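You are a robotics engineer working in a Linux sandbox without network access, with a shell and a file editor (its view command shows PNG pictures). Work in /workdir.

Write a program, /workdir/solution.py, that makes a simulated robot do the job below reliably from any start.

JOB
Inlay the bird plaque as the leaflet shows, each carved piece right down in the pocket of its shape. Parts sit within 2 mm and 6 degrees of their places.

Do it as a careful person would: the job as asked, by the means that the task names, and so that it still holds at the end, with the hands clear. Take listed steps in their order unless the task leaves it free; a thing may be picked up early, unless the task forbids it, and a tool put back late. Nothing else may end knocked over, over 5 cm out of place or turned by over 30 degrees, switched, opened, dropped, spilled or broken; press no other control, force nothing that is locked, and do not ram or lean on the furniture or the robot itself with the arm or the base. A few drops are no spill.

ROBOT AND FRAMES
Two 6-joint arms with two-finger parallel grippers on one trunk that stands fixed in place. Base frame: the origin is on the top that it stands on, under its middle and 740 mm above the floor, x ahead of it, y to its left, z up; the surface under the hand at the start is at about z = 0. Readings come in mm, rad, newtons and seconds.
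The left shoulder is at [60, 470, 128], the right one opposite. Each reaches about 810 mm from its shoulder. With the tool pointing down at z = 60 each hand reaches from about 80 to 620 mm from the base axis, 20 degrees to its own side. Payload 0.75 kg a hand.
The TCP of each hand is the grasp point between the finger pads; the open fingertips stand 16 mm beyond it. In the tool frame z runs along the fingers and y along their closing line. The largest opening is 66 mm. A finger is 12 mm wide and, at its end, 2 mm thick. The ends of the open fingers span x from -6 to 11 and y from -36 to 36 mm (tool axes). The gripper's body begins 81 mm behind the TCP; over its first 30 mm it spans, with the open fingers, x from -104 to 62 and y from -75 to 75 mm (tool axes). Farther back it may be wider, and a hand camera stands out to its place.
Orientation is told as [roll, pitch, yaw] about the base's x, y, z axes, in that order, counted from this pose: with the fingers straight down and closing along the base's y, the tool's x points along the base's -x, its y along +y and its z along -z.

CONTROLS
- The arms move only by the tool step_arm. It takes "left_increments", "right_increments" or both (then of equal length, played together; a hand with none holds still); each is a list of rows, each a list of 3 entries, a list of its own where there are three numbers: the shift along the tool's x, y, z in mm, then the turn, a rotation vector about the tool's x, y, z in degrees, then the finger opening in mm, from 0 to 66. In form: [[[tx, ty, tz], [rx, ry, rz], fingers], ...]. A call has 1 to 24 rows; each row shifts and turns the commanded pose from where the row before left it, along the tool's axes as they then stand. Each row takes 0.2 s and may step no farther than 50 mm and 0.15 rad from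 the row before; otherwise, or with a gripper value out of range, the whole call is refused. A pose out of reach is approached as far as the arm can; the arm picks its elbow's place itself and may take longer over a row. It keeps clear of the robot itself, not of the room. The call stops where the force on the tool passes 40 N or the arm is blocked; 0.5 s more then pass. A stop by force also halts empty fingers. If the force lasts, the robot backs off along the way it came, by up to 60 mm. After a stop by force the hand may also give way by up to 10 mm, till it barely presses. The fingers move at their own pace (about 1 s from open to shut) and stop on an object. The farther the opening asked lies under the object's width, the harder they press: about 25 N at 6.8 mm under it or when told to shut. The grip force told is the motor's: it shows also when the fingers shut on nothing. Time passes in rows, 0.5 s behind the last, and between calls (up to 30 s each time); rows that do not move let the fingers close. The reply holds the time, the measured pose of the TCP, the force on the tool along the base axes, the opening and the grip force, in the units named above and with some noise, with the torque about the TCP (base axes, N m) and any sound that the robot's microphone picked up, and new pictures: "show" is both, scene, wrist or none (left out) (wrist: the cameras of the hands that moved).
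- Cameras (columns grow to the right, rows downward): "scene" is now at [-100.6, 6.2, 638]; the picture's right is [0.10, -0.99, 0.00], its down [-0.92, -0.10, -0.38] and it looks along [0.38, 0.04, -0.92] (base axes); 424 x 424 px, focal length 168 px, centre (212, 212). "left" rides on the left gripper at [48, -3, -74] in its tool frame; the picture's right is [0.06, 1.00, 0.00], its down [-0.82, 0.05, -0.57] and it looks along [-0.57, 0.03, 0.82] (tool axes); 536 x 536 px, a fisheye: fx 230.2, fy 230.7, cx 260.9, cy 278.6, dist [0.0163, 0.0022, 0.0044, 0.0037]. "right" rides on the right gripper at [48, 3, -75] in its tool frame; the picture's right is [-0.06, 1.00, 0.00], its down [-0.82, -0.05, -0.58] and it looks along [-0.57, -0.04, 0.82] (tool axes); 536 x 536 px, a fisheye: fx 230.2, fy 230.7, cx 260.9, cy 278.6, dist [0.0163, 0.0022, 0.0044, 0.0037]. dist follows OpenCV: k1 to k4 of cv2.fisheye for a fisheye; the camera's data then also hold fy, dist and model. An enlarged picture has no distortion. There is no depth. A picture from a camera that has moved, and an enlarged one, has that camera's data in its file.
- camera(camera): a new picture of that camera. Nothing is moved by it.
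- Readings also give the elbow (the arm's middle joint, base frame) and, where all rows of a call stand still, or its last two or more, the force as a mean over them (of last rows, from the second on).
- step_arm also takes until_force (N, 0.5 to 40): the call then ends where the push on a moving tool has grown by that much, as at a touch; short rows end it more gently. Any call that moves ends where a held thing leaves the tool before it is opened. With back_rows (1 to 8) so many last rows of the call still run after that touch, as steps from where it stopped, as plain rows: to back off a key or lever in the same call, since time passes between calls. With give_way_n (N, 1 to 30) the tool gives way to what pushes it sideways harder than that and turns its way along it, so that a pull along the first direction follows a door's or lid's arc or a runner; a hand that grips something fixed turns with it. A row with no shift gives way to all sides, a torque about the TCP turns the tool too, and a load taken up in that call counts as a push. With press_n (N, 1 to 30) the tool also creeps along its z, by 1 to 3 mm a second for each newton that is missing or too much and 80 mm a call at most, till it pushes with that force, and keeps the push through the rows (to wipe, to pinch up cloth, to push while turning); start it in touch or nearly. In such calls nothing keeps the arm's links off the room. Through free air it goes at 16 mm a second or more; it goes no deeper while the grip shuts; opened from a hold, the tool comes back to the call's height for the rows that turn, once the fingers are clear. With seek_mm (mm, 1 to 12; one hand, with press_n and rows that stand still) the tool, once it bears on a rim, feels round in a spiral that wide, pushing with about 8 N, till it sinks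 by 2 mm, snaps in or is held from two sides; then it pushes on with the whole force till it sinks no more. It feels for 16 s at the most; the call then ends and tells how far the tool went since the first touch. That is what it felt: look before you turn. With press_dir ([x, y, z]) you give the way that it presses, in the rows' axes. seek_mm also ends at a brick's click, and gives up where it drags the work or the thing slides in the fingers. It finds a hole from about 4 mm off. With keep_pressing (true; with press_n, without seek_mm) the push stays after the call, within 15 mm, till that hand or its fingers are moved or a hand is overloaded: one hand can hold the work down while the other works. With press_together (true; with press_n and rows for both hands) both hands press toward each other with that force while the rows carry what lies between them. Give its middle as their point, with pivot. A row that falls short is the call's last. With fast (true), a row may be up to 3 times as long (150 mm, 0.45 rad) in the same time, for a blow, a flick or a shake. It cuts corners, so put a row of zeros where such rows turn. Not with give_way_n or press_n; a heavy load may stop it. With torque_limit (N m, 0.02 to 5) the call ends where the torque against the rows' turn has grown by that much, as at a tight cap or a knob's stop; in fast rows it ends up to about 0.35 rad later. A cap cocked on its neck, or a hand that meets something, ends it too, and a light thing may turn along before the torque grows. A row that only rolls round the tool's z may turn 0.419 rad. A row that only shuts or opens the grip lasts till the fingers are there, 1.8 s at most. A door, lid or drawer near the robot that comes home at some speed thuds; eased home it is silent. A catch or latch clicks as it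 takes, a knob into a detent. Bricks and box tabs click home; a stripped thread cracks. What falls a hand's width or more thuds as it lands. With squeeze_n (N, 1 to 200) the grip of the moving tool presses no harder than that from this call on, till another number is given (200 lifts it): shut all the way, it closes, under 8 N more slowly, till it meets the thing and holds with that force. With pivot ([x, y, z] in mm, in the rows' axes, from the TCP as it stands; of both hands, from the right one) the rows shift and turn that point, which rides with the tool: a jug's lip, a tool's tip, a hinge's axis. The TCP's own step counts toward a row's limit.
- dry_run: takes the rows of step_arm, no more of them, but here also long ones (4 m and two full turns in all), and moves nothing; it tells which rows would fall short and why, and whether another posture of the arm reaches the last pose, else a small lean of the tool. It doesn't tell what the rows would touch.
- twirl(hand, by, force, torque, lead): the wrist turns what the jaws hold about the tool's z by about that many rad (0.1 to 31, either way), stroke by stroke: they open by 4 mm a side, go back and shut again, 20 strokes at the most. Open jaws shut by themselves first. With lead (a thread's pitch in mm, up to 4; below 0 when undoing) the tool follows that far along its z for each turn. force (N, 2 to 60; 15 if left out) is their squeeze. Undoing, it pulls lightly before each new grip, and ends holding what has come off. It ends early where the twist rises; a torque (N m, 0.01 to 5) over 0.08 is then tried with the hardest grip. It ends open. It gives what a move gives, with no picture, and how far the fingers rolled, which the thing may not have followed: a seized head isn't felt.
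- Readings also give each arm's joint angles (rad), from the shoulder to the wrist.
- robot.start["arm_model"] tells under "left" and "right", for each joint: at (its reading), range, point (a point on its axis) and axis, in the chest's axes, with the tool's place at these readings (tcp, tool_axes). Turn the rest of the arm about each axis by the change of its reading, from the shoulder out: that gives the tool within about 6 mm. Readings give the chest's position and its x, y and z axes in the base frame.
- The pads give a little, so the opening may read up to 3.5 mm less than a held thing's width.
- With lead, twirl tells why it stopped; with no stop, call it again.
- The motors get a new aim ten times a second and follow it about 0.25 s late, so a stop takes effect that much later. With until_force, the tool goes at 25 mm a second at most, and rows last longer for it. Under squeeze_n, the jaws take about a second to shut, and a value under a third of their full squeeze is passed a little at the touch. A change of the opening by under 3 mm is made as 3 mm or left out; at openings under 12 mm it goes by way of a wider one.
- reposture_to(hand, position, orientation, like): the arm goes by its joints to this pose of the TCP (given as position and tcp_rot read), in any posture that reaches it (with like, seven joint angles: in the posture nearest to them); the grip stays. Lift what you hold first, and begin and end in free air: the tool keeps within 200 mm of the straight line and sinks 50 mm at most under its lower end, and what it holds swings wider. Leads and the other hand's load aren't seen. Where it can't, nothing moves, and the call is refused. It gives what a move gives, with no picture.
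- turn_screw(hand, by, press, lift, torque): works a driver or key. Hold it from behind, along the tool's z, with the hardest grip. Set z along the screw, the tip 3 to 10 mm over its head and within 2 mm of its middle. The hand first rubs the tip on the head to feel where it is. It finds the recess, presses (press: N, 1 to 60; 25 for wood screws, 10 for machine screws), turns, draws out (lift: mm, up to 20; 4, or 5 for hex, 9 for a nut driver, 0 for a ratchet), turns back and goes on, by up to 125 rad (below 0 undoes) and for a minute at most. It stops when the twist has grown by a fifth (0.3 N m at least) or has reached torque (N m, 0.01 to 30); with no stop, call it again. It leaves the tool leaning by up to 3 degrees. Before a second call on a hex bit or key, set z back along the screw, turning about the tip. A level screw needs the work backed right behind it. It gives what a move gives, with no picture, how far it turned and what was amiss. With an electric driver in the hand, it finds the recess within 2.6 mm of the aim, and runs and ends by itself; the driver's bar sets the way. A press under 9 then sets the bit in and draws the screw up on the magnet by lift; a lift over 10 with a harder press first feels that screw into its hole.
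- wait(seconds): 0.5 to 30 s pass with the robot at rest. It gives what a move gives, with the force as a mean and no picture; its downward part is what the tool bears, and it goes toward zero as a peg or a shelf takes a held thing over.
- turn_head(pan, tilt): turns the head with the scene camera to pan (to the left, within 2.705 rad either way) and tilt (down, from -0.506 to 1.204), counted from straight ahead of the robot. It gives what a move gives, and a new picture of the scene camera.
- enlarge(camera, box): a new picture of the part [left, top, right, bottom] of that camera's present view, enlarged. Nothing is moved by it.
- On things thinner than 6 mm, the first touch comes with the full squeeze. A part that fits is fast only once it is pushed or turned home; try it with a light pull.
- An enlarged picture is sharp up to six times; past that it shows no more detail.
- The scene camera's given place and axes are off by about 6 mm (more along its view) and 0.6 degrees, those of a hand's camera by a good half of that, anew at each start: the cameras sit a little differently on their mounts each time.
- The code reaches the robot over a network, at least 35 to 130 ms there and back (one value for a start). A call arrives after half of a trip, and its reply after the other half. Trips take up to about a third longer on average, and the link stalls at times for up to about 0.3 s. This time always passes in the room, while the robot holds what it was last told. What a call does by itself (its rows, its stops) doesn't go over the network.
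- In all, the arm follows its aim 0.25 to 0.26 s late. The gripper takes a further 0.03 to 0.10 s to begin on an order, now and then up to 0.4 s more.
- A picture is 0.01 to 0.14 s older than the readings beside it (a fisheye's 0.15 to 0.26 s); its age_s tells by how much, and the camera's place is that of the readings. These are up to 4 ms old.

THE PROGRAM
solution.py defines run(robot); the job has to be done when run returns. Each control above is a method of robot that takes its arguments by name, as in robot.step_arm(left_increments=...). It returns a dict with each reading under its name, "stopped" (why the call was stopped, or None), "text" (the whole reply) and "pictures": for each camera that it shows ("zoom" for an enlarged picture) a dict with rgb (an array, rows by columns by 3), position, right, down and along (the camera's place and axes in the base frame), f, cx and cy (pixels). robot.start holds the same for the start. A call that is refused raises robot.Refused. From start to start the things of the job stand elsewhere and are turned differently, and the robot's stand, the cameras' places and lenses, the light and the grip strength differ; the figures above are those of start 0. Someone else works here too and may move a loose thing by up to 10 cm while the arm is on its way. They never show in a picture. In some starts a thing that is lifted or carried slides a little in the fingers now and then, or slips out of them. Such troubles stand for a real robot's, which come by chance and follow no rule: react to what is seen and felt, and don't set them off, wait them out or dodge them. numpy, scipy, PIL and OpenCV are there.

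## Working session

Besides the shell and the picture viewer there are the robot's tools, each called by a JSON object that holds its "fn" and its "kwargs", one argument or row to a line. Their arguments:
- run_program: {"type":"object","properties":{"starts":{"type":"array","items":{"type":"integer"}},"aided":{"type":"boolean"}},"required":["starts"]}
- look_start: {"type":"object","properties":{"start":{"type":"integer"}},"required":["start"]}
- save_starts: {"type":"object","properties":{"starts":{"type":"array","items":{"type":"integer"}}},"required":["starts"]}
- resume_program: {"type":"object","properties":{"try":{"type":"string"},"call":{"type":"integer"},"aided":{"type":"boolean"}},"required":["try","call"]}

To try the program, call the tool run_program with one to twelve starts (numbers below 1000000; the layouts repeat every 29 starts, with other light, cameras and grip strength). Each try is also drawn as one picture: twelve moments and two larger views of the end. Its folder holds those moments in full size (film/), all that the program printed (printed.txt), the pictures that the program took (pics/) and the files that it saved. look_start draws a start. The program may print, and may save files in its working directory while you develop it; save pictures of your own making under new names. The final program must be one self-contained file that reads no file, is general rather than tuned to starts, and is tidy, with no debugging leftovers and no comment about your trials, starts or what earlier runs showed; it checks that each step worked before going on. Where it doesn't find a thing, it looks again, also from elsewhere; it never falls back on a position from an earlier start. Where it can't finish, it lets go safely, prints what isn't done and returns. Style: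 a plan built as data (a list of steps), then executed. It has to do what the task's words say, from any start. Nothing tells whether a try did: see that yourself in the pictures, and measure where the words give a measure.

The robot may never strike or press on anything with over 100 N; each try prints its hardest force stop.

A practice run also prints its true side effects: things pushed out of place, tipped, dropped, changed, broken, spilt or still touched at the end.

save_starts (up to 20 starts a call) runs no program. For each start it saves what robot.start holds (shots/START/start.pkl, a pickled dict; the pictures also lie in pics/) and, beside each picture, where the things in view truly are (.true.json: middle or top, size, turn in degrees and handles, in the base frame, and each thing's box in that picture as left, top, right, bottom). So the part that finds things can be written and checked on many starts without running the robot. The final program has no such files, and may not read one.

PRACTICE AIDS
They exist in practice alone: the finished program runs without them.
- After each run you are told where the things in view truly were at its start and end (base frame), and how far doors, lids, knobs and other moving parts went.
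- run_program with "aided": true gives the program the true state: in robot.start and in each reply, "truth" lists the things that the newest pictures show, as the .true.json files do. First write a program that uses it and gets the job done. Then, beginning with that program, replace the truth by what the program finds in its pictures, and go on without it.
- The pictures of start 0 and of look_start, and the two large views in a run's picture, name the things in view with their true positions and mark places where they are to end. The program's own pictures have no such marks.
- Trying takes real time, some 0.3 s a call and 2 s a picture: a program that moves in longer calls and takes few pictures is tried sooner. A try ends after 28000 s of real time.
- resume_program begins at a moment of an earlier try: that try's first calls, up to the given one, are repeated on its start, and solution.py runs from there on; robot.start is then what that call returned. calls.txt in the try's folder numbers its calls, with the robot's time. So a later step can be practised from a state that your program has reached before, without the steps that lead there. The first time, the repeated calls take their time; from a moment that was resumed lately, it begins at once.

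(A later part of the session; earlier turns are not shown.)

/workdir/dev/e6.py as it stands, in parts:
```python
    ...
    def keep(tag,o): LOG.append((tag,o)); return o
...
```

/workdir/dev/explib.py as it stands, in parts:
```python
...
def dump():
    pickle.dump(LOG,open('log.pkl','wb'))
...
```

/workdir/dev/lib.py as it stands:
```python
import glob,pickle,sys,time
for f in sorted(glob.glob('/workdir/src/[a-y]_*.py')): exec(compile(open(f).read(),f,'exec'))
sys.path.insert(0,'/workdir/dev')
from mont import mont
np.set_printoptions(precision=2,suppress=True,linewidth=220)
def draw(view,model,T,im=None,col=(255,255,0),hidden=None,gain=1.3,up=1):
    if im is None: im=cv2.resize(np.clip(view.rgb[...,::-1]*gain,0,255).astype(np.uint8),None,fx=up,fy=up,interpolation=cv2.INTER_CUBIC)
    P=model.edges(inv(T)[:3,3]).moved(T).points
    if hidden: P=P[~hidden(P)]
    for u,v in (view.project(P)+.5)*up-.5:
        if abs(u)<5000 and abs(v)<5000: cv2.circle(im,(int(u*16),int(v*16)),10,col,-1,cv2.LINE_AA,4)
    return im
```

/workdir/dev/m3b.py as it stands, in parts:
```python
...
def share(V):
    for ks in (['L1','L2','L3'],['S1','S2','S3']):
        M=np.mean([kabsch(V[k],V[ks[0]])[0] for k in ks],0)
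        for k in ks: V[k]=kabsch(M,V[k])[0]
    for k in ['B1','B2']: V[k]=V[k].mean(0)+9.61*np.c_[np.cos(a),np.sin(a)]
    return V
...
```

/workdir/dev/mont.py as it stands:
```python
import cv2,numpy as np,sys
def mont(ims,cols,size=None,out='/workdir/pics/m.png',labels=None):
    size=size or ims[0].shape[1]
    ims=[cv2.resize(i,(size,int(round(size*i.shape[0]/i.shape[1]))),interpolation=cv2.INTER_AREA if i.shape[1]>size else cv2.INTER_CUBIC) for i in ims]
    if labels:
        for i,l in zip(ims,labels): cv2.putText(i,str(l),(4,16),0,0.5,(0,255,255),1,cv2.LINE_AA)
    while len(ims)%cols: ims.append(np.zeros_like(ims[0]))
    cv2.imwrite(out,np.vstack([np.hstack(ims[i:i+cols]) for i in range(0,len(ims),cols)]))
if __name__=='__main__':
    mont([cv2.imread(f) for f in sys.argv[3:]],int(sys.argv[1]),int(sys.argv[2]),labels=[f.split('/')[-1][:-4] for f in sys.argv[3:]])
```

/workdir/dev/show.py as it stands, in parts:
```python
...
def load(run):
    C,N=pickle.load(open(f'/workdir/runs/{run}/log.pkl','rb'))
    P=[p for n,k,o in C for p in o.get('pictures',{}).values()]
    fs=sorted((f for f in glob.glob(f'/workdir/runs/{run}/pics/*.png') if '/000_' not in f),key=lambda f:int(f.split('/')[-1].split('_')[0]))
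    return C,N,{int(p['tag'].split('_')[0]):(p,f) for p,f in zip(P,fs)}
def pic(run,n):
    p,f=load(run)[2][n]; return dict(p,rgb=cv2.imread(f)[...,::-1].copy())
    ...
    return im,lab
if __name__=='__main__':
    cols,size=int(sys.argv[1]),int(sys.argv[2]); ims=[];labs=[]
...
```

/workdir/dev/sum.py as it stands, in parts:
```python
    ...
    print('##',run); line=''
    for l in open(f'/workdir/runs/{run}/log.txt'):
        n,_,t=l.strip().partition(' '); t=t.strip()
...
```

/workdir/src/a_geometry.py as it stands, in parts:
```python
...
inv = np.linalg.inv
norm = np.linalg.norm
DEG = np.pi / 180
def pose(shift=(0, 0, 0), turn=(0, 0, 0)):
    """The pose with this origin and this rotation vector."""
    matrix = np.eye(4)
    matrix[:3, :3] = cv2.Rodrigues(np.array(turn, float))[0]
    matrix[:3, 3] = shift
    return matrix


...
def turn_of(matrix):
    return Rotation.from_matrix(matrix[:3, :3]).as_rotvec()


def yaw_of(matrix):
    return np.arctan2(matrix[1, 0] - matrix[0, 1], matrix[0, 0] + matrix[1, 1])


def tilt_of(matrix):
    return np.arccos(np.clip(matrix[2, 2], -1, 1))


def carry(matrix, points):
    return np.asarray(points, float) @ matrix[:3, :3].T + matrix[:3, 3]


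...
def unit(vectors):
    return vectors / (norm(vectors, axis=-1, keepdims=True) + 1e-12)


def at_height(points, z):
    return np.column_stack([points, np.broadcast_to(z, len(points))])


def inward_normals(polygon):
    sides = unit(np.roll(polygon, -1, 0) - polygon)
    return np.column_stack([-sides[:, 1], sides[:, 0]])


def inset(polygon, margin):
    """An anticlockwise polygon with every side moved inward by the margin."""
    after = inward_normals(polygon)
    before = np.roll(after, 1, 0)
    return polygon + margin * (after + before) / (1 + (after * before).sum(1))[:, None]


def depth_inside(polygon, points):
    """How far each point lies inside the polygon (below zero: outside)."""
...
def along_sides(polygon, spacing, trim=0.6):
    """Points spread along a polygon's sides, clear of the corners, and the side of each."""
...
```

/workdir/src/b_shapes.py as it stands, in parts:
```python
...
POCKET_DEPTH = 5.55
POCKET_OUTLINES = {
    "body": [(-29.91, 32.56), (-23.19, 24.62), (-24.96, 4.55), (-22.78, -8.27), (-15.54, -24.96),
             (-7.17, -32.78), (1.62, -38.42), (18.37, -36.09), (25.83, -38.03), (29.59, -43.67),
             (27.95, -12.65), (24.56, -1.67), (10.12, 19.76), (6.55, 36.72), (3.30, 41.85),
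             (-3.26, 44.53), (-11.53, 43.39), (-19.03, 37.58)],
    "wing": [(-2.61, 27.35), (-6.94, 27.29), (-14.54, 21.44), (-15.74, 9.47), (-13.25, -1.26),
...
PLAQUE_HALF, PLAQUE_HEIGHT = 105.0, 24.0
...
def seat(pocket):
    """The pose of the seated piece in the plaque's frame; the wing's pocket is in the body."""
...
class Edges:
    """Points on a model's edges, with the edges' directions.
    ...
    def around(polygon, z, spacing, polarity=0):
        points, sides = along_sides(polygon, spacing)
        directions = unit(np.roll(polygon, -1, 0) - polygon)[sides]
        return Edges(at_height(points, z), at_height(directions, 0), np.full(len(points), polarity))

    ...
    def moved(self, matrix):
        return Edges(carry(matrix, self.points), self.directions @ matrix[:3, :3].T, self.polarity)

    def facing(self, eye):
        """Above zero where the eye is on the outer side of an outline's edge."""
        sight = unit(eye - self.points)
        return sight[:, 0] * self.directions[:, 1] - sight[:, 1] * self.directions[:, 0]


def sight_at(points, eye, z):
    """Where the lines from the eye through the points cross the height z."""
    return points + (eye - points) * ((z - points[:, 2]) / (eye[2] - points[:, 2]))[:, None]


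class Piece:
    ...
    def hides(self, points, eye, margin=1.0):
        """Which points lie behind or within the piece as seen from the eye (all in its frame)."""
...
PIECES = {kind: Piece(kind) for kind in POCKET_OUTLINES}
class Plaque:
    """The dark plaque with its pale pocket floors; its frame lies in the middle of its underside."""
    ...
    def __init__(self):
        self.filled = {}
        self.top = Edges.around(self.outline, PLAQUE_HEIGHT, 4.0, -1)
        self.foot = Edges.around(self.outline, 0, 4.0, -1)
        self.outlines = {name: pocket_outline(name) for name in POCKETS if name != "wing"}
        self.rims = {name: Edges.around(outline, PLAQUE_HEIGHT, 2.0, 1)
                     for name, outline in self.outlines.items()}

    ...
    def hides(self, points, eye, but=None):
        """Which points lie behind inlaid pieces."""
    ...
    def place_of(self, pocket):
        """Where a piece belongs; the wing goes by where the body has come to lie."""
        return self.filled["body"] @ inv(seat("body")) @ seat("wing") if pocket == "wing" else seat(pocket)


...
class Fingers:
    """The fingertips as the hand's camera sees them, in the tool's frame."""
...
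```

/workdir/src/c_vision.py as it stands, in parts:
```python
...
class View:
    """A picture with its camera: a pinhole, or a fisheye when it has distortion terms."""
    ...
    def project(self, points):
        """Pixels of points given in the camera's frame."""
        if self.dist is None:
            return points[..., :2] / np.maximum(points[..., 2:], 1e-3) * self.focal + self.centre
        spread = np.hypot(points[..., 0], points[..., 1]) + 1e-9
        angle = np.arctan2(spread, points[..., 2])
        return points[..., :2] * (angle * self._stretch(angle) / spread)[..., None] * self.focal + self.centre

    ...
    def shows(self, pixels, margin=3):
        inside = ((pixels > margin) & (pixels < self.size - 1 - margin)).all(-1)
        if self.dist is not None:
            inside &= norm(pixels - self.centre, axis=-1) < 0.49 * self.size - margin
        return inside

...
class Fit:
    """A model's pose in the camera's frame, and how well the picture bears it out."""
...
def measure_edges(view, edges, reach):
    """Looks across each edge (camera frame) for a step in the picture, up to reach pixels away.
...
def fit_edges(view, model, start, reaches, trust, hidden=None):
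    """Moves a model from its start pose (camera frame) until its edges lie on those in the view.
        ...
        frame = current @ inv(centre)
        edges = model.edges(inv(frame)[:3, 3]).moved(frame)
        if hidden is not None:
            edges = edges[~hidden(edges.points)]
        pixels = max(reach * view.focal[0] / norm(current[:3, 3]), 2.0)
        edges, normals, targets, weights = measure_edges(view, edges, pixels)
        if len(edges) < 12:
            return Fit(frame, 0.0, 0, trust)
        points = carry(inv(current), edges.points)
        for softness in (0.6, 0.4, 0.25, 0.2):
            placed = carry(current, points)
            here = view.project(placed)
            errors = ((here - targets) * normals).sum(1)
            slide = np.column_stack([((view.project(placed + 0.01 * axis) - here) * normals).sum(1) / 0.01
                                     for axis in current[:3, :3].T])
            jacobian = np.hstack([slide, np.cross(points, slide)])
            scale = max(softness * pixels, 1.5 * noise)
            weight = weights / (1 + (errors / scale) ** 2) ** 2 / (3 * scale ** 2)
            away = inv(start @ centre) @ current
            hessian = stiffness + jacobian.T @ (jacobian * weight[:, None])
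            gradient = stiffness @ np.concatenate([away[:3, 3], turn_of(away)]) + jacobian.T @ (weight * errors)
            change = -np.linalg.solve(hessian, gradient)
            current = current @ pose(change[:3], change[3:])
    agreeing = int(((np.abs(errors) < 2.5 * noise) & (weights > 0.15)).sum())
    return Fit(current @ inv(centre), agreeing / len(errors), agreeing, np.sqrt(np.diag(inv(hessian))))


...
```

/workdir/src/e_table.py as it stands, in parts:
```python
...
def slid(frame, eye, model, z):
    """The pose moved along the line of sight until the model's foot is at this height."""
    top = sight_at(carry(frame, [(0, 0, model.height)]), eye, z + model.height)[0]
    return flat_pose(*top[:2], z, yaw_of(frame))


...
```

View /workdir/pics/m.png

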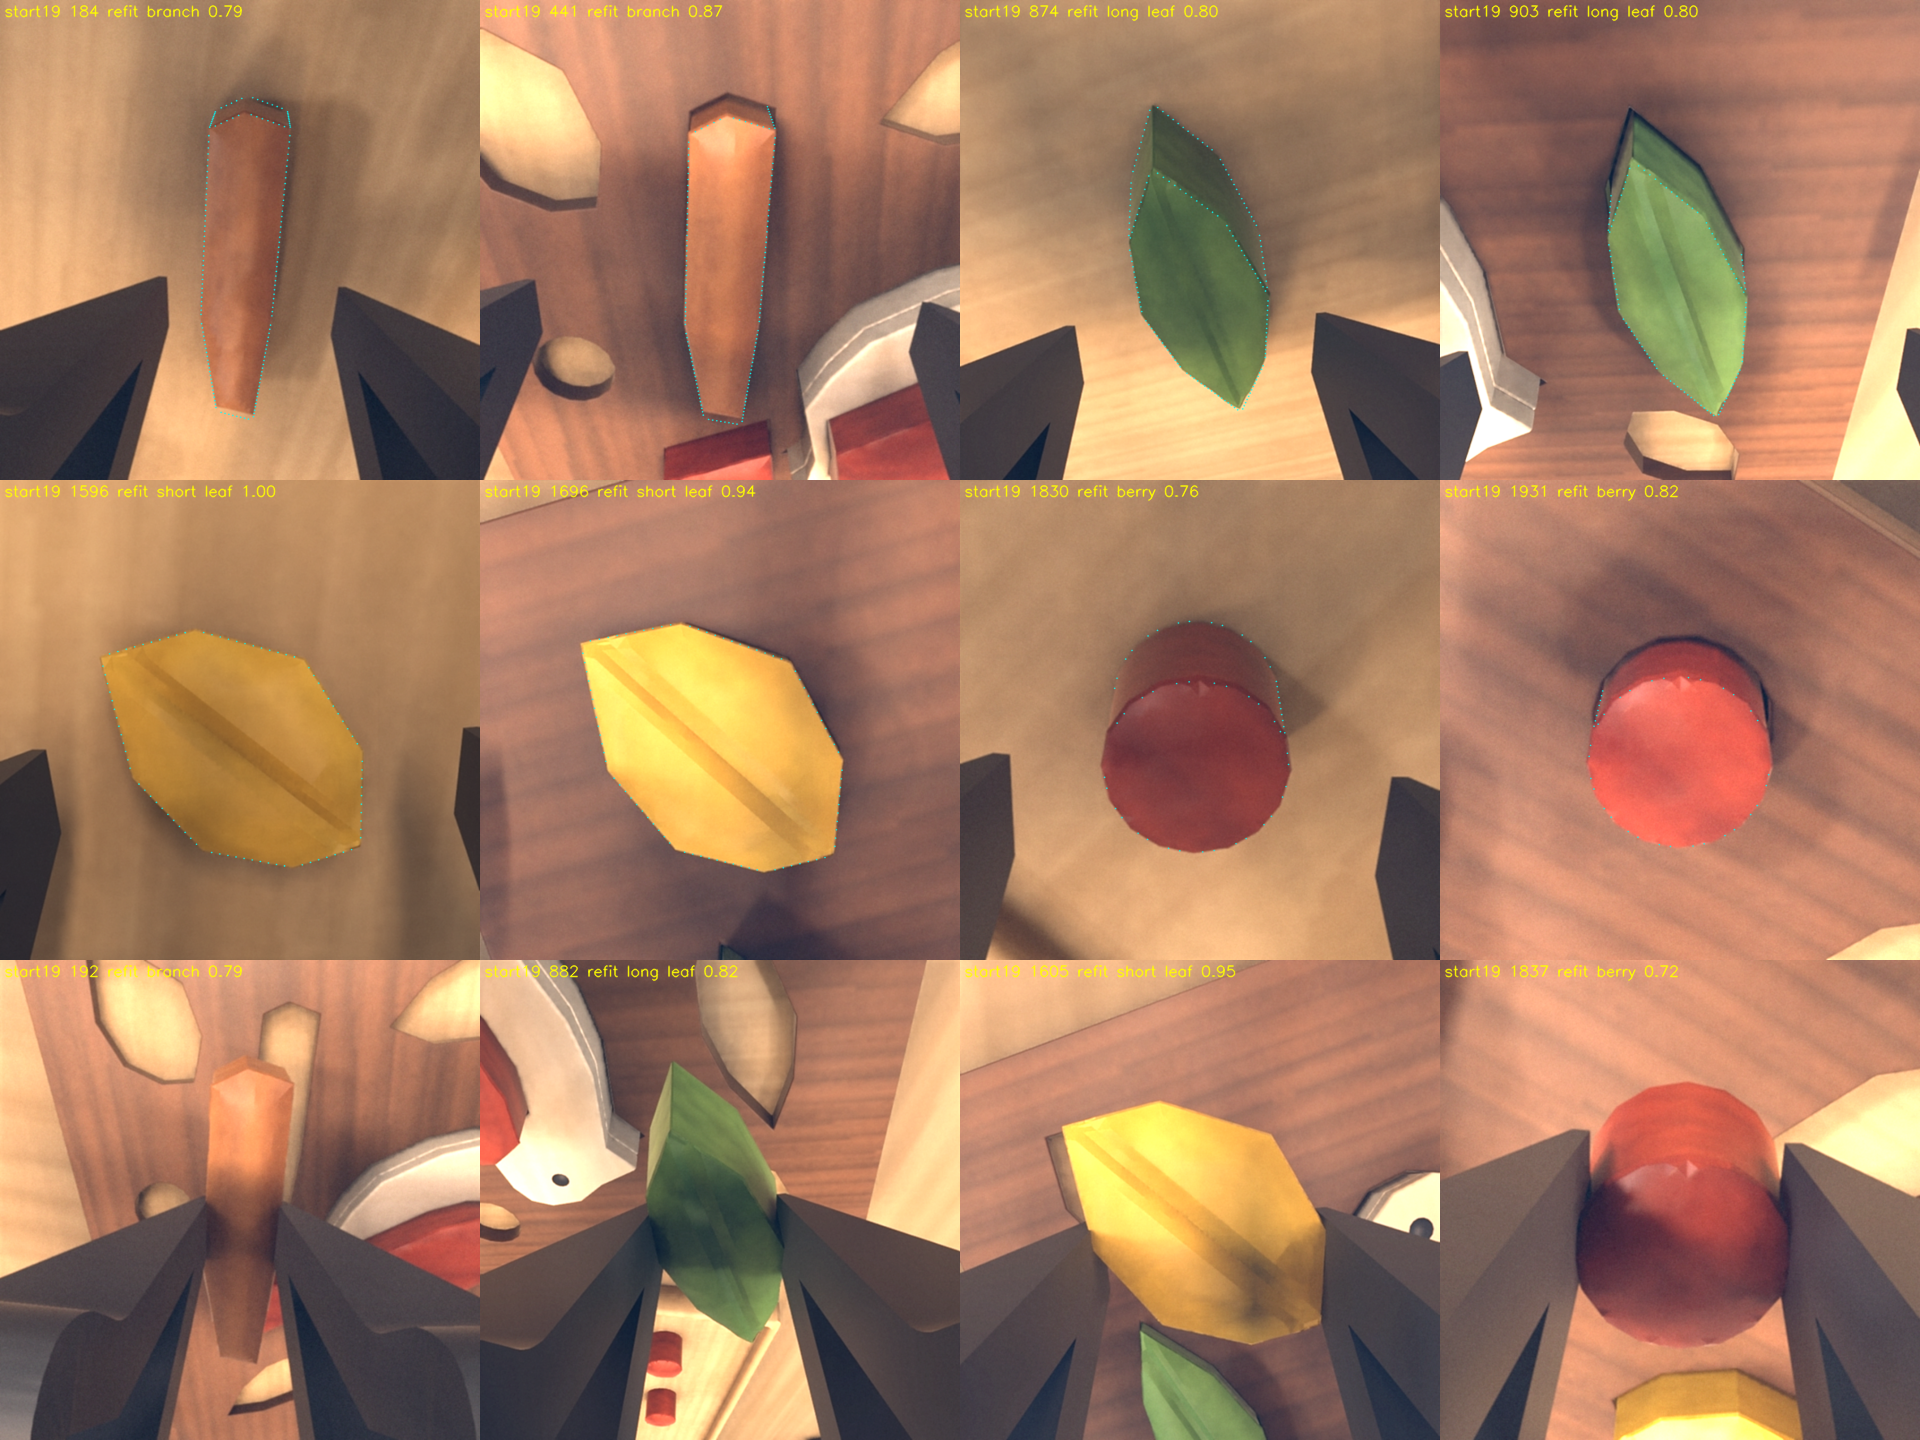

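```bash
cd /workdir; cat > dev/gather.py <<'EOF'
"""collects close views per kind, with the seat's pose in the camera frame for seated ones"""
from lib import *
from show import load,pic
class Bare(Plaque):
    def edges(self,eye):
        e=super().edges(eye); return e[e.polarity!=0]
def covers(h): return lambda P: Fingers(h['width']).hides(carry(h['camera'],P),h['camera'][:3,3])
out=[]
for run in sys.argv[2:]:
    C,N,P=load(run); res={}
    for l in open(f'/workdir/runs/{run}/log.txt'):
        if ' RESULT ' in l: res[int(l.split()[0][1:])]=l.split('RESULT ')[1].split(' [')[0]
    for i,n in enumerate(N):
        k=int(n['tag'].split('_')[0])
        if not n['what'].startswith('refit') or n['support']<.65: continue
        d=dict(run=run,k=k,kind=n['what'][6:],pose=n['pose'],hand=n['hand'],seat=None,held=n['hand']['held'] is not None)
        if k in res:
            pn=N[i-1]; pl=Bare(); pl.filled=dict(pn['filled']); pocket=res[k]; place=pl.place_of(pocket); pl.filled[pocket]=place
            v=View(pic(run,int(pn['tag'].split('_')[0]))); f=fit_edges(v,pl,pn['pose'],(3,1.5,1,1),(10,.08),covers(pn['hand']))
            del pl.filled[pocket]
            d.update(seat=f.pose@place,pocket=pocket,psupport=f.support,pcount=f.count,pspread=f.spread,filled=pl.filled,plaque=f.pose,pk=int(pn['tag'].split('_')[0]))
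        out.append(d)
pickle.dump(out,open(sys.argv[1],'wb'))
for kind in PIECES:
    D=[d for d in out if d['kind']==kind]; S=[d for d in D if d['seat'] is not None]
    print(kind,len(D),'held',sum(d['held'] for d in D),'seated',len(S),'psupport',np.percentile([d['psupport'] for d in S],[0,20,50]),'zspread',np.percentile([d['pspread'][2] for d in S],[50,100]))
EOF
cat > dev/ba.py <<'EOF'
from lib import *
from show import pic
class Shape:
    def __init__(s,kind):
        m=PIECES[kind]; s.kind=kind; o=inset(np.array(POCKET_OUTLINES[kind]),.5); s.n=n=len(o); s.o=o
        s.p=np.concatenate([at_height(o,m.height).ravel(),o.ravel(),[0.,0.]]); s.p0=s.p.copy(); s.middle=m.middle; s.radius=m.radius; s.m=m
        pts,s.side=along_sides(o,.8); s.share=norm(pts-o[s.side],axis=1)/norm(np.roll(o,-1,0)-o,axis=1)[s.side]
        s.nrm=(inset(o,-1)-o)
    def loops(s,p):
        n=s.n; far=p[:3*n].reshape(n,3); foot=at_height(p[3*n:5*n].reshape(n,2),0); near=far+at_height(s.nrm*p[-1],-p[-2]); return far,near,foot
    def all(s,p):
        far,near,foot=s.loops(p); P=[];D=[]
        for L in (far,near,foot):
            a,b=L[s.side],np.roll(L,-1,0)[s.side]; P.append(a+(b-a)*s.share[:,None]); D.append(unit(b-a))
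        hs=np.arange(1.5,14.1,1.25)
        P.append(at_height(np.repeat(foot[:,:2],len(hs),0),np.tile(hs,s.n))); D.append(np.tile([0,0,1.],(s.n*len(hs),1)))
        return np.vstack(P),np.vstack(D)
    def mask(s,eye):
        P,D=s.all(s.p); E=Edges(P,D,np.zeros(len(P))); f=E.facing(eye); k=len(s.side); far,near,foot=s.loops(s.p)
        cf=-(inward_normals(s.o)*unit(eye-foot)[:,:2]).sum(1); sil=(cf*np.roll(cf,1)<0)&(np.maximum(cf,np.roll(cf,1))>.05)
        M=np.concatenate([f[:k]<-.01,f[k:2*k]>.09,f[2*k:3*k]>.05,np.repeat(sil,(len(P)-3*k)//s.n)])
        M[2*k:]&=depth_inside(far[:,:2],sight_at(P[2*k:],eye,far[:,2].mean()))<-.4
        return E,M
    def edges(s,eye):
        E,M=s.mask(eye); return E[M]
def hider(d):
    h=d['hand']; F=Fingers(h['width'])
    def hid(P):
        H=F.hides(carry(h['camera'],P),h['camera'][:3,3])
        if d['seat'] is not None:
            H|=carry(inv(d['seat']),P)[:,2]<POCKET_DEPTH+.7
            pl=Plaque.__new__(Plaque); pl.filled=d['filled']; into=inv(d['plaque']); H|=pl.hides(carry(into,P),into[:3,3])
        return H
    return hid
def adjust(kind,data,maxn=70):
    rng=np.random.default_rng(0); D=[d for d in data if d['kind']==kind]
    S=[d for d in D if d['seat'] is not None and d['psupport']>.7 and d['pspread'][2]<.5]
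    S=[d for d in S if -1<(inv(d['seat'])@d['pose'])[2,3]<4.8 and tilt_of(inv(d['seat'])@d['pose'])<4*DEG]
    Fr=[d for d in D if d['seat'] is None]; Fr=[Fr[i] for i in rng.permutation(len(Fr))[:maxn]]
    D=[dict(d) for d in S+Fr]; sh=Shape(kind); n=sh.n; np_=len(sh.p)
    for d in D: d['v']=View(pic(d['run'],d['k'])); d['v'].smooth; d['v'].rgb=d['v'].rgb[:,:1]; d['T']=d['pose']; d['hid']=hider(d)
    P0=sh.all(sh.p)[0]; dP=np.stack([(sh.all(sh.p+1e-3*e)[0]-P0)/1e-3 for e in np.eye(np_)],2)
    sig=np.concatenate([np.tile([.5,.5,3],n),np.full(2*n,.3),[1,.3]]); W=np.diag(1/sig**2)
    Z=np.zeros((n,np_)); Z[np.arange(n),3*np.arange(n)+2]=1; Z-=Z.mean(0); W+=Z.T@Z/.05**2
    for it,reach in enumerate((1,1,.8,.6,.5,.5,.5,.5)):
        H=W.copy(); g=W@(sh.p-sh.p0); keep=[]; errs=[]
        for d in D:
            v,T=d['v'],d['T']; E,M=sh.mask(inv(T)[:3,3]); Ec=E.moved(T); M&=~d['hid'](Ec.points)&v.shows(v.project(Ec.points)); idx=np.where(M)[0]
            px=reach*v.focal[0]/norm(T[:3,3]); e,nr,tg,w=measure_edges(v,Ec[idx],px); here=v.project(e.points); r=((here-tg)*nr).sum(1)
            sl=np.column_stack([((v.project(e.points+.01*a)-here)*nr).sum(1)/.01 for a in T[:3,:3].T])
            Jp=np.hstack([sl,np.cross(E.points[idx],sl)]); Jm=np.einsum('ij,ijk->ik',sl,dP[idx])
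            sc=max(.3*px,.7); w=w/(1+(r/sc)**2)**2/(3*.7**2); errs.append(np.abs(r[w>0]))
            A=Jp.T@(Jp*w[:,None])+np.diag([.1]*3+[100]*3); b=Jp.T@(w*r)
            if d['seat'] is not None:
                off=inv(d['seat'])@T; K=np.diag(1/np.array([.45,.45,.3,.003,.003,10 if kind=='berry' else .02])**2); A+=K
                if kind=='berry': off=pose(turn=(0,0,-yaw_of(off)))@off
                b+=K@np.concatenate([off[:3,3],turn_of(off)])
            B=Jp.T@(Jm*w[:,None]); Ai=inv(A); H+=Jm.T@(Jm*w[:,None])-B.T@Ai@B; g+=Jm.T@(w*r)-B.T@Ai@b; keep.append((Ai,B,b))
        dp=-np.linalg.solve(H,g); sh.p+=dp
        for d,(Ai,B,b) in zip(D,keep): c=-Ai@(b+B@dp); d['T']=d['T']@pose(c[:3],c[3:])
    far,near,foot=sh.loops(sh.p); po=np.array(POCKET_OUTLINES[kind]); sd=np.sqrt(np.diag(inv(H)))
    mid=lambda L:(L[:,:2]+np.roll(L[:,:2],-1,0))/2
    gap=lambda L:((mid(L)-mid(po))*inward_normals(po)).sum(1)
    print('##',kind,'seated',len(S),'free',len(Fr),'median err px %.2f'%np.median(np.concatenate(errs)),'H %.2f +-%.2f lip %.2f out %.2f'%(far[:,2].mean(),sd[2],*sh.p[-2:]))
    print('  top gap ',gap(far),'mean %.2f'%gap(far).mean()); print('  foot gap',gap(foot),'mean %.2f'%gap(foot).mean())
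    R=[]
    for d in D:
        if d['seat'] is not None:
            f=fit_edges(d['v'],sh,d['T'],(1.2,.7,.5),(3,3,3,.06,.06,.15),d['hid']); o=inv(d['seat'])@f.pose; R.append([*o[:3,3],*turn_of(o@pose(turn=(0,0,-yaw_of(o))))[:2]/DEG,f.support])
    R=np.array(R); print('  seated free fits mean',R.mean(0),'sd',R.std(0))
    return sh.loops(sh.p)
if __name__=='__main__':
    data=pickle.load(open(sys.argv[1],'rb')); out={k:adjust(k,data) for k in sys.argv[2:] or PIECES}; pickle.dump(out,open('/workdir/dev/shapes.pkl','wb'))
EOF
cd dev; time python3 gather.py views14.pkl 014_start2 014_start5 014_start9 014_start19; time python3 ba.py views14.pkl
```

```text
body 20 held 12 seated 4 psupport [0.9  0.9  0.94] zspread [0.06 0.06]
wing 20 held 12 seated 4 psupport [0.86 0.89 0.91] zspread [0.06 0.07]
tail 124 held 76 seated 24 psupport [0.76 0.84 0.86] zspread [0.07 0.09]
branch 182 held 125 seated 27 psupport [0.69 0.73 0.77] zspread [0.07 0.08]
long leaf 231 held 146 seated 28 psupport [0.55 0.65 0.72] zspread [0.14 0.2 ]
short leaf 170 held 111 seated 23 psupport [0.43 0.54 0.57] zspread [0.18 0.45]
berry 155 held 105 seated 13 psupport [0.53 0.6  0.63] zspread [0.1 0.4]
## body seated 4 free 16 median err px 0.09 H 19.60 +-0.20 lip -0.51 out -0.05
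  top gap  [0.35 0.54 0.57 0.61 0.59 0.54 0.33 0.41 0.5  0.47 0.48 0.55 0.49 0.6  0.46 0.54 0.51 0.49] mean 0.50
  foot gap [0.48 0.44 0.46 0.5  0.5  0.45 0.43 0.45 0.44 0.54 0.5  0.5  0.5  0.5  0.5  0.46 0.44 0.43] mean 0.47
  seated free fits mean [ 0.04 -0.23  0.05 -0.01 -0.09  0.99] sd [0.33 0.2  0.11 0.06 0.09 0.01]
## wing seated 4 free 16 median err px 0.19 H 16.80 +-0.10 lip -0.80 out 0.29
  top gap  [0.46 0.32 0.48 0.51 0.44 0.29 0.3  0.56 0.55 0.53] mean 0.45
  foot gap [0.48 0.47 0.51 0.54 0.51 0.52 0.5  0.5  0.5  0.59] mean 0.51
  seated free fits mean [ 0.01 -0.2  -0.02 -0.23 -0.01  0.99] sd [0.37 0.4  0.18 0.12 0.04 0.01]
## tail seated 24 free 70 median err px 0.32 H 17.55 +-0.10 lip -0.43 out -0.27
  top gap  [ 0.12  0.27  0.24  0.33 -0.  ] mean 0.19
  foot gap [0.31 0.53 0.58 0.54 0.57] mean 0.51
  seated free fits mean [-0.04 -0.02  0.09 -0.05 -0.08  0.96] sd [0.46 0.43 0.22 0.19 0.18 0.02]
## branch seated 25 free 70 median err px 0.25 H 16.93 +-0.22 lip 0.64 out 0.16
  top gap  [ 0.77  0.81  0.44  0.52 -0.35  0.22  0.26] mean 0.38
  foot gap [0.66 0.72 0.49 0.48 0.5  0.5  0.47] mean 0.55
  seated free fits mean [ 0.18 -0.02 -0.02 -0.08 -0.13  0.93] sd [0.3  0.31 0.33 0.27 0.25 0.02]
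## long leaf seated 17 free 70 median err px 0.27 H 17.24 +-0.13 lip -0.91 out -0.04
  top gap  [0.35 0.33 0.4  0.46 0.19 0.28 0.26 0.31] mean 0.32
  foot gap [0.6  0.53 0.49 0.71 0.61 0.43 0.33 0.41] mean 0.51
  seated free fits mean [ 0.1  -0.13  0.05 -0.06 -0.22  0.94] sd [0.46 0.24 0.19 0.41 0.48 0.02]
## short leaf seated 5 free 70 median err px 0.22 H 16.79 +-0.06 lip -0.30 out -0.03
  top gap  [0.36 0.4  0.38 0.36 0.31 0.31 0.26 0.24] mean 0.33
  foot gap [0.48 0.46 0.48 0.43 0.45 0.39 0.43 0.51] mean 0.45
  seated free fits mean [ 0.1   0.01  0.17  0.   -0.32  0.95] sd [0.31 0.24 0.26 0.22 0.42 0.01]
## berry seated 0 free 70 median err px 0.33 H 16.83 +-0.10 lip -0.22 out 0.05
  top gap  [0.5  0.46 0.46 0.45 0.49 0.42 0.37 0.36 0.34 0.34 0.38 0.39 0.41 0.48 0.49 0.5 ] mean 0.43
  foot gap [0.6  0.62 0.63 0.6  0.51 0.5  0.54 0.57 0.6  0.6  0.58 0.54 0.51 0.45 0.51 0.56] mean 0.56
  seated free fits mean nan sd nan
real	0m10.597s
user	0m9.637s
sys	0m0.342s
/workdir/dev/ba.py:70: RuntimeWarning: Mean of empty slice.
  R=np.array(R); print('  seated free fits mean',R.mean(0),'sd',R.std(0))
numpy/_core/_methods.py:144: RuntimeWarning: invalid value encountered in scalar divide
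  ret = ret.dtype.type(ret / rcount)
numpy/_core/_methods.py:222: RuntimeWarning: Degrees of freedom <= 0 for slice
  ret = _var(a, axis=axis, dtype=dtype, out=out, ddof=ddof,
numpy/_core/_methods.py:180: RuntimeWarning: invalid value encountered in divide
  arrmean = um.true_divide(arrmean, div, out=arrmean,
numpy/_core/_methods.py:214: RuntimeWarning: invalid value encountered in scalar divide
  ret = ret.dtype.type(ret / rcount)

real	0m20.891s
user	0m17.702s
sys	0m1.953s
```

```bash
cd /workdir; python3 dev/show.py 3 660 014_start2 1945 2150 014_start5 987 014_start19 993 014_start9 1045 2008
```

```text
(no output)
```

View /workdir/pics/m.png

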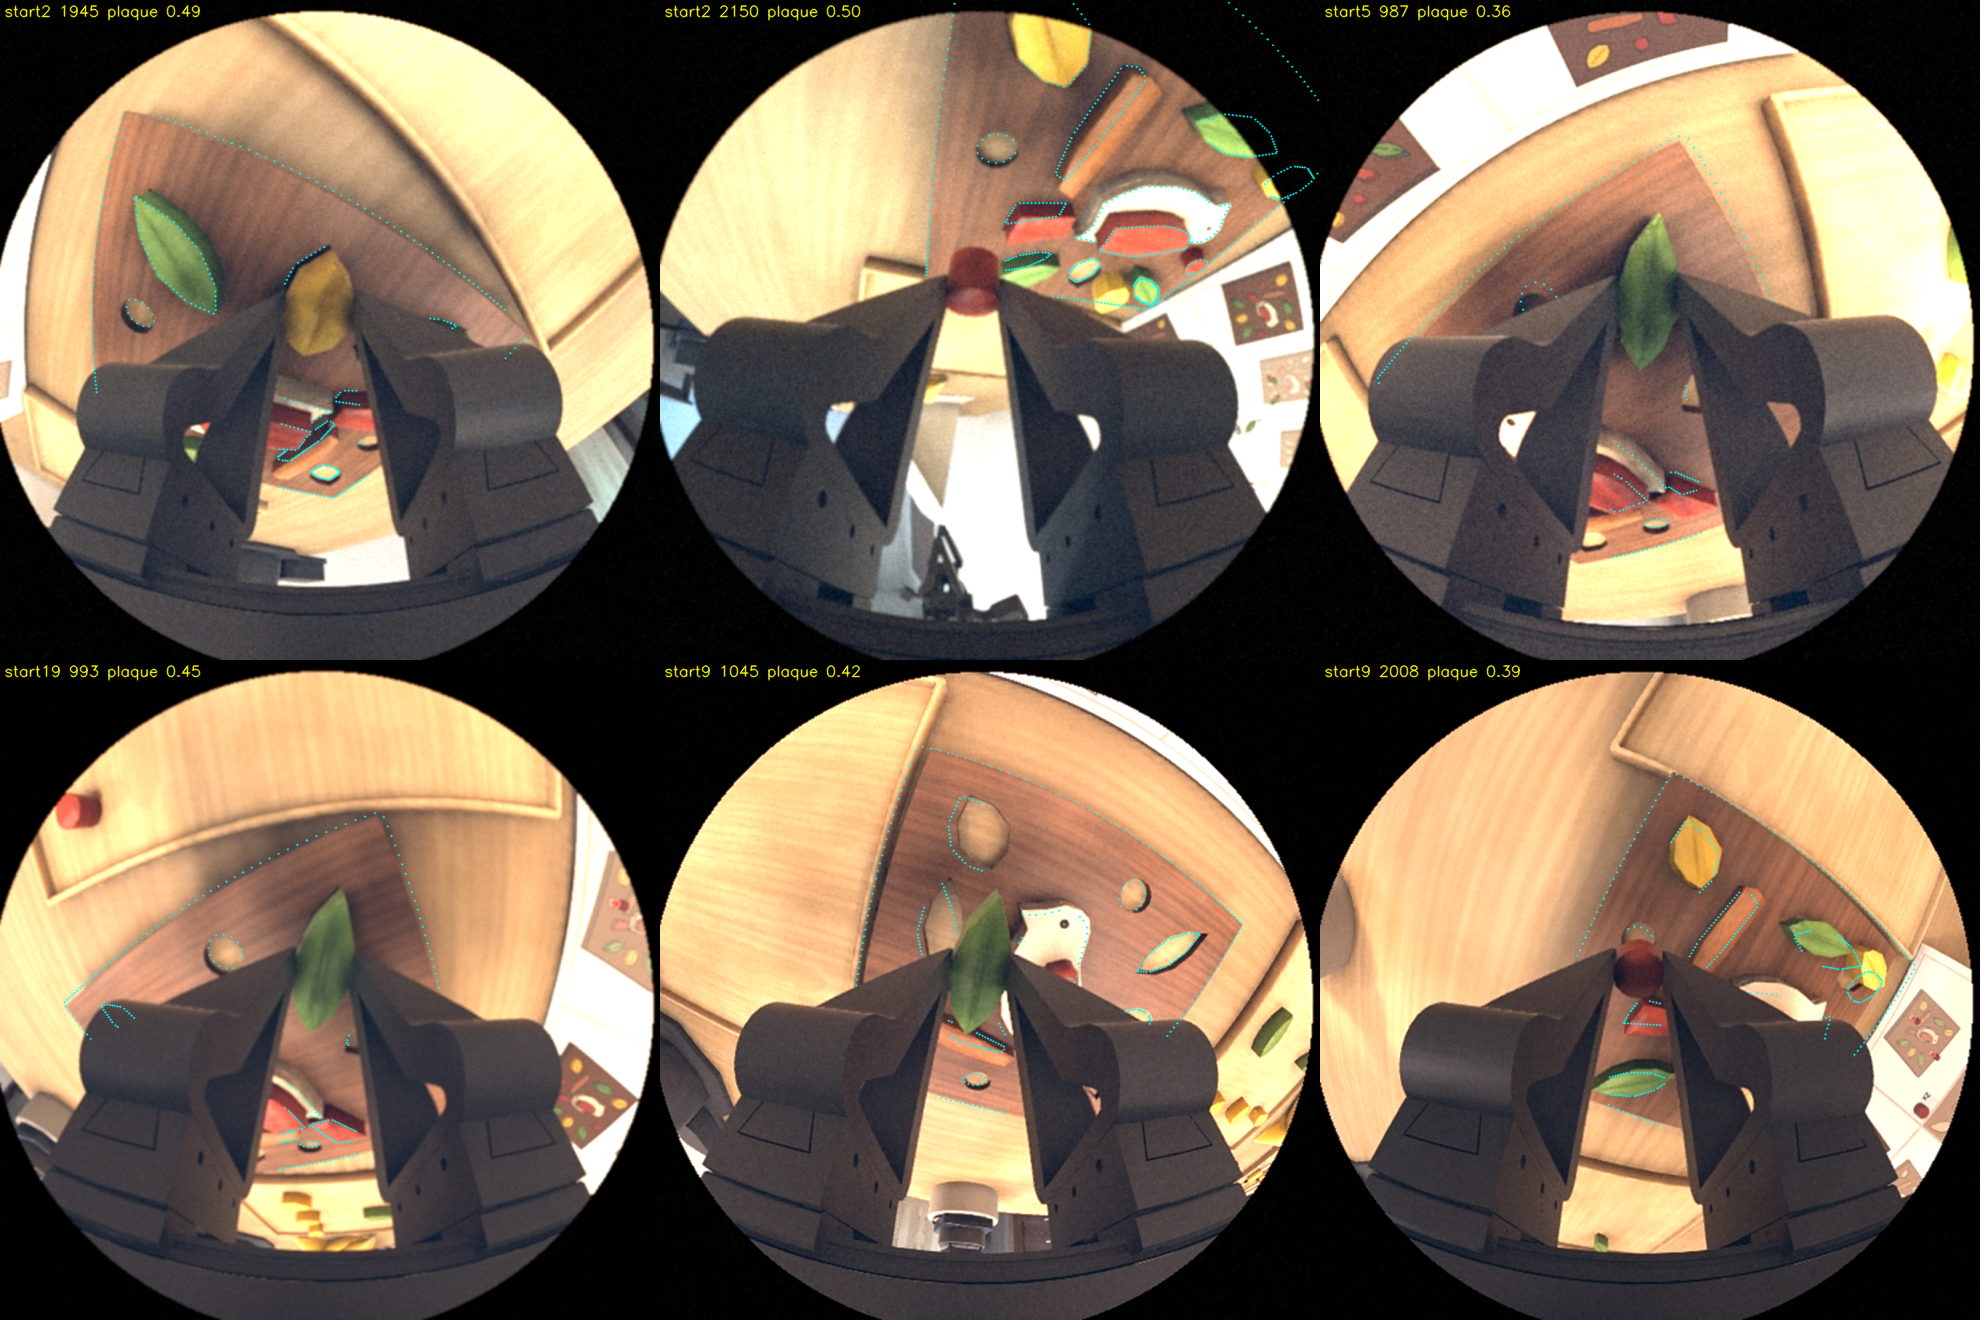

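```bash
cd /workdir; python3 - <<'EOF'
def sub(f,a,b):
    s=open(f).read(); assert s.count(a)==1,(f,a,s.count(a)); open(f,'w').write(s.replace(a,b))
Cc='src/c_vision.py'; B='src/b_shapes.py'
sub(Cc,"""        points = carry(inv(current), edges.points)
""","""        points = carry(inv(current), edges.points)
        lengths = np.clip(norm(np.gradient(view.project(edges.points), axis=0), axis=1) / 3, 0, 1)
""")
sub(Cc,"weight = weights / (1 +","weight = lengths * weights / (1 +")
sub(Cc,"""    agreeing = int(((np.abs(errors) < 2.5 * noise) & (weights > 0.15)).sum())
    return Fit(current @ inv(centre), agreeing / len(errors), agreeing, np.sqrt(np.diag(inv(hessian))))""",
"""    agreeing = lengths[(np.abs(errors) < 2.5 * noise) & (weights > 0.15)].sum()
    return Fit(current @ inv(centre), agreeing / lengths.sum(), int(agreeing), np.sqrt(np.diag(inv(hessian))))""")
sub(B,"Edges.around(self.outline, PLAQUE_HEIGHT, 4.0, -1)","Edges.around(self.outline, PLAQUE_HEIGHT, 2.5, -1)")
sub(B,"Edges.around(self.outline, 0, 4.0, -1)","Edges.around(self.outline, 0, 2.5, -1)")
sub(B,"Edges.around(outline, PLAQUE_HEIGHT, 2.0, 1)","Edges.around(outline, PLAQUE_HEIGHT, 1.5, 1)")
G='dev/gather.py'
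sub(G,"C,N,P=load(run); res={}","C,N,P=load(run); res={}; done={}")
sub(G,"pl.filled=dict(pn['filled']); pocket=res[k];","pl.filled={**done,**pn['filled']}; pocket=res[k]; done[pocket]=seat(pocket);")
A='dev/ba.py'
sub(A,"""s.p=np.concatenate([at_height(o,m.height).ravel(),o.ravel(),[0.,0.]]);""","""s.p=np.concatenate([np.array(POCKET_OUTLINES[kind]).ravel(),[.3,.5,m.height,0.]]);""")
sub(A,"""n=s.n; far=p[:3*n].reshape(n,3); foot=at_height(p[3*n:5*n].reshape(n,2),0); near=far+at_height(s.nrm*p[-1],-p[-2]); return far,near,foot""",
"""O=p[:-4].reshape(-1,2); return at_height(inset(O,p[-4]),p[-2]),at_height(inset(O,p[-4]),p[-2]+p[-1]),at_height(inset(O,p[-3]),0)""")
sub(A,"""sig=np.concatenate([np.tile([.5,.5,3],n),np.full(2*n,.3),[1,.3]]); W=np.diag(1/sig**2)
    Z=np.zeros((n,np_)); Z[np.arange(n),3*np.arange(n)+2]=1; Z-=Z.mean(0); W+=Z.T@Z/.05**2""","""sig=np.concatenate([np.full(2*n,.002 if kind=='berry' else .1),[.5,.5,3,1]]); W=np.diag(1/sig**2)""")
sub(A,"np.array([.45,.45,.3,","np.array([.8,.8,.3,")
sub(A,"""'H %.2f +-%.2f lip %.2f out %.2f'%(far[:,2].mean(),sd[2],*sh.p[-2:]))
    print('  top gap ',gap(far),'mean %.2f'%gap(far).mean()); print('  foot gap',gap(foot),'mean %.2f'%gap(foot).mean())""","""'top,foot,H,lip',sh.p[-4:],'+-',sd[-4:])
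    print('  outline moved',gap(sh.p[:-4].reshape(-1,2)))""")
sub(A,"    return sh.loops(sh.p)","    return sh.p")
sub(A,"if -1<(inv","if -1.5<(inv")
EOF
cd dev; python3 gather.py views14.pkl 014_start2 014_start5 014_start9 014_start19; python3 ba.py views14.pkl
```

```text
body 20 held 12 seated 4 psupport [0.88 0.9  0.93] zspread [0.05 0.05]
wing 20 held 12 seated 4 psupport [0.85 0.87 0.9 ] zspread [0.06 0.06]
tail 124 held 76 seated 24 psupport [0.72 0.82 0.84] zspread [0.06 0.07]
branch 182 held 125 seated 27 psupport [0.75 0.79 0.83] zspread [0.06 0.07]
long leaf 231 held 146 seated 28 psupport [0.67 0.76 0.86] zspread [0.13 0.18]
short leaf 170 held 111 seated 23 psupport [0.65 0.72 0.79] zspread [0.2  0.56]
berry 155 held 105 seated 13 psupport [0.66 0.74 0.75] zspread [0.11 1.9 ]
## body seated 4 free 16 median err px 0.10 top,foot,H,lip [ 0.51  0.47 19.56  0.25] +- [0.04 0.04 0.17 0.31]
  outline moved [-0.03 -0.01  0.03  0.06  0.05 -0.01 -0.06 -0.03 -0.02  0.01  0.01  0.04  0.02  0.04 -0.05 -0.04 -0.04 -0.01]
  seated free fits mean [ 0.02 -0.23  0.07  0.03  0.05  0.99] sd [0.33 0.2  0.14 0.06 0.05 0.01]
## wing seated 4 free 16 median err px 0.23 top,foot,H,lip [ 0.48  0.63 16.87  0.14] +- [0.04 0.04 0.06 0.09]
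  outline moved [-0.03 -0.08 -0.03  0.06  0.05 -0.05 -0.04  0.01  0.03  0.05]
  seated free fits mean [-0.14 -0.3   0.05 -0.44  0.11  0.98] sd [0.4  0.4  0.18 0.29 0.07 0.01]
## tail seated 24 free 70 median err px 0.34 top,foot,H,lip [ 0.33  0.45 17.9   0.31] +- [0.04 0.03 0.07 0.1 ]
  outline moved [-0.09  0.01  0.01 -0.01  0.01]
  seated free fits mean [-0.07  0.03  0.07 -0.13 -0.21  0.96] sd [0.47 0.48 0.22 0.31 0.29 0.02]
## branch seated 27 free 70 median err px 0.27 top,foot,H,lip [ 0.4   0.46 17.35 -0.9 ] +- [0.04 0.04 0.13 0.2 ]
  outline moved [ 0.01  0.04 -0.02  0.08 -0.14  0.04 -0.05]
  seated free fits mean [ 0.45  0.05 -0.04 -0.08 -0.4   0.94] sd [0.31 0.33 0.35 0.36 0.3  0.02]
## long leaf seated 26 free 70 median err px 0.28 top,foot,H,lip [ 0.37  0.47 17.01  0.27] +- [0.03 0.03 0.11 0.11]
  outline moved [-0.02 -0.08 -0.04  0.06 -0.04 -0.02 -0.06 -0.01]
  seated free fits mean [-0.1  -0.16  0.01 -0.02 -0.08  0.95] sd [0.71 0.2  0.25 0.36 0.33 0.04]
## short leaf seated 19 free 70 median err px 0.26 top,foot,H,lip [ 0.29  0.4  16.84  0.08] +- [0.03 0.03 0.05 0.05]
  outline moved [ 0.01  0.05  0.01  0.01  0.   -0.02 -0.04 -0.03]
  seated free fits mean [ 0.11 -0.09 -0.01 -0.11  0.19  0.91] sd [0.29 0.33 0.28 0.68 0.5  0.05]
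## berry seated 11 free 70 median err px 0.30 top,foot,H,lip [ 0.38  0.42 16.79  0.32] +- [0.01 0.01 0.03 0.05]
  outline moved [ 0. -0. -0.  0.  0. -0. -0.  0.  0.  0. -0. -0. -0.  0.  0.  0.]
  seated free fits mean [ 0.71 -1.14  0.25  0.28  0.49  0.91] sd [0.62 0.83 0.22 0.38 0.56 0.04]
```

```bash
cd /workdir/dev; python3 - <<'EOF'
from lib import *
D=pickle.load(open('views14.pkl','rb'))
for d in D:
    if d['seat'] is not None and d['kind'] in('berry','short leaf'):
        o=inv(d['seat'])@d['pose']; eye=inv(d['seat'])[:3,3]; s=slid(o,eye,PIECES[d['kind']],0)
        print(d['run'][4:],d['k'],d['pocket'],o[:3,3],'slid',s[:2,3],'eye',eye.round(),'%.2f'%d['psupport'],d['pcount'],d['pspread'][:3])
EOF
```

```text
start2 1686 upper short leaf [-1.3  -0.58  1.26] slid [ 0.19 -0.01] eye [-82. -29.  87.] 0.98 138 [0.34 0.34 0.29]
start2 1746 right short leaf [-0.9  -1.06  1.9 ] slid [ 0.02 -0.75] eye [-45. -16. 124.] 0.82 148 [0.16 0.25 0.13]
start2 1782 right short leaf [0.92 0.39 1.94] slid [ 0.04 -0.02] eye [ 46.  16. 121.] 0.79 213 [0.11 0.18 0.12]
start2 1829 right short leaf [1.1  0.03 2.24] slid [ 0.04 -0.37] eye [ 48.  13. 124.] 0.80 212 [0.11 0.19 0.13]
start2 1879 right short leaf [ 1.36 -0.1   2.18] slid [ 0.3  -0.59] eye [ 47.  14. 122.] 0.79 212 [0.11 0.17 0.12]
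start2 1920 right short leaf [0.84 0.46 1.93] slid [-0.02  0.04] eye [ 46.  17. 123.] 0.81 217 [0.11 0.18 0.12]
start2 2082 lower short leaf [-0.75 -0.67  1.79] slid [ 0.16 -0.42] eye [-46. -16. 124.] 0.94 153 [0.34 0.26 0.29]
start2 2134 upper berry [-1.25  0.25  0.25] slid [-1.22  0.37] eye [-71. -12.  93.] 0.69 73 [0.7  1.08 1.9 ]
start5 1736 upper short leaf [-1.26 -0.34  1.59] slid [0.5  0.23] eye [-74. -26.  86.] 1.00 122 [0.36 0.42 0.34]
start5 1995 lower short leaf [-1.02 -0.26  2.05] slid [ 0.19 -0.61] eye [-51.  11. 116.] 0.91 139 [0.42 0.25 0.46]
start5 2050 lower short leaf [ 1.66 -0.16  2.65] slid [ 0.68 -0.22] eye [ 38.  16. 113.] 0.67 139 [0.16 0.09 0.22]
start5 2111 lower short leaf [0.99 0.38 2.36] slid [-0.04  0.3 ] eye [ 41.  20. 107.] 0.71 150 [0.11 0.07 0.17]
start5 2166 lower short leaf [0.93 0.36 2.32] slid [-0.06  0.28] eye [ 39.  21. 107.] 0.72 150 [0.12 0.08 0.18]
start5 2217 lower short leaf [ 1.98 -0.28  2.61] slid [ 0.89 -0.42] eye [ 41.  18. 109.] 0.65 133 [0.18 0.08 0.28]
start5 2259 lower short leaf [ 1.53 -0.35  2.32] slid [ 0.66 -0.3 ] eye [ 36.  14. 110.] 0.74 153 [0.14 0.08 0.2 ]
start5 2303 lower short leaf [0.92 0.57 2.3 ] slid [0.01 0.48] eye [ 38.  22. 110.] 0.77 160 [0.13 0.07 0.18]
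start5 2344 lower short leaf [1.11 0.49 2.14] slid [0.34 0.53] eye [ 38.  18. 111.] 0.82 174 [0.12 0.08 0.17]
start5 2387 upper berry [-1.56 -0.41  1.79] slid [-0.04  0.04] eye [-66. -15.  95.] 0.86 152 [0.24 0.17 0.26]
start9 1843 right short leaf [-0.38 -0.79  2.17] slid [ 0.13 -0.51] eye [-23.  -5. 123.] 0.88 193 [0.09 0.14 0.08]
start9 1881 lower short leaf [ 1.45 -0.3   2.99] slid [ 0.32 -0.45] eye [ 42.  19. 121.] 0.76 160 [0.26 0.08 0.32]
start9 1949 lower short leaf [ 0.55  0.52 -0.22] slid [0.49 0.82] eye [ 53.  25. 110.] 0.65 128 [0.17 0.09 0.56]
start9 1988 upper berry [-1.08 -0.02  1.51] slid [-0.06  0.26] eye [-59. -14. 112.] 0.77 158 [0.18 0.1  0.2 ]
start19 1696 upper short leaf [0.87 0.28 2.04] slid [0.38 0.28] eye [  7.  -7. 126.] 0.89 271 [0.08 0.07 0.07]
start19 1739 upper short leaf [-0.6   0.59  0.78] slid [-1.17  0.87] eye [ 52. -10. 114.] 0.67 133 [0.16 0.18 0.24]
start19 1778 right short leaf [-1.84 -0.53  1.34] slid [-0.4   0.05] eye [-79. -29.  90.] 0.73 108 [0.42 1.03 0.5 ]
start19 1823 lower short leaf [ 0.52 -0.17  1.48] slid [-0.42 -0.09] eye [ 38. -10. 120.] 0.92 202 [0.06 0.08 0.2 ]
start19 1931 upper berry [ 0.08 -0.64  2.18] slid [ 0.52 -1.51] eye [-19.  38. 125.] 0.66 140 [0.42 0.21 0.11]
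start19 2016 upper berry [ 1.13 -0.95  2.  ] slid [ 1.71 -1.75] eye [-17.  38. 124.] 0.75 158 [0.42 0.13 0.1 ]
start19 2054 upper berry [ 0.5  -1.19  2.43] slid [ 1.17 -2.23] eye [-17.  35. 127.] 0.76 162 [0.43 0.13 0.11]
start19 2111 upper berry [ 0.85 -1.03  2.13] slid [ 1.47 -2.  ] eye [-15.  36. 125.] 0.74 158 [0.45 0.13 0.11]
start19 2155 upper berry [ 1.   -0.8   2.36] slid [ 1.76 -1.8 ] eye [-17.  34. 124.] 0.74 158 [0.45 0.12 0.1 ]
start19 2209 upper berry [ 0.86 -0.92  2.27] slid [ 1.57 -1.85] eye [-19.  36. 127.] 0.73 156 [0.44 0.16 0.11]
start19 2275 upper berry [ 0.73 -1.46  2.  ] slid [ 1.36 -2.18] eye [-18.  37. 127.] 0.75 159 [0.43 0.14 0.11]
start19 2315 upper berry [ 0.39 -0.96  2.1 ] slid [ 1.02 -1.86] eye [-22.  40. 122.] 0.74 157 [0.45 0.14 0.11]
start19 2354 lower berry [-0.46  0.78  1.89] slid [-0.24 -0.24] eye [-15.  53. 120.] 0.99 127 [0.5  0.21 0.17]
start19 2400 lower berry [-0.88  0.89  2.04] slid [-0.24 -0.2 ] eye [-29.  52. 117.] 0.99 135 [0.52 0.25 0.16]
```

```bash
cd /workdir/dev; python3 - <<'EOF'
from lib import *
from show import pic
D=pickle.load(open('views14.pkl','rb')); ims=[]
for d in D:
    if (d['run'][4:],d['k']) in (('start19',2016),('start2',2134),('start19',1739)):
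        v=View(pic(d['run'],d['pk'])); pl=Plaque(); pl.filled=dict(d['filled']); pl.filled[d['pocket']]=seat(d['pocket']); h=d['hand']
        ims.append(draw(v,pl,d['plaque'],hidden=lambda P:Fingers(h['width']).hides(carry(h['camera'],P),h['camera'][:3,3]),up=2,gain=1.1)[:800])
mont(ims,3,660)
EOF
```

```text
(no output)
```

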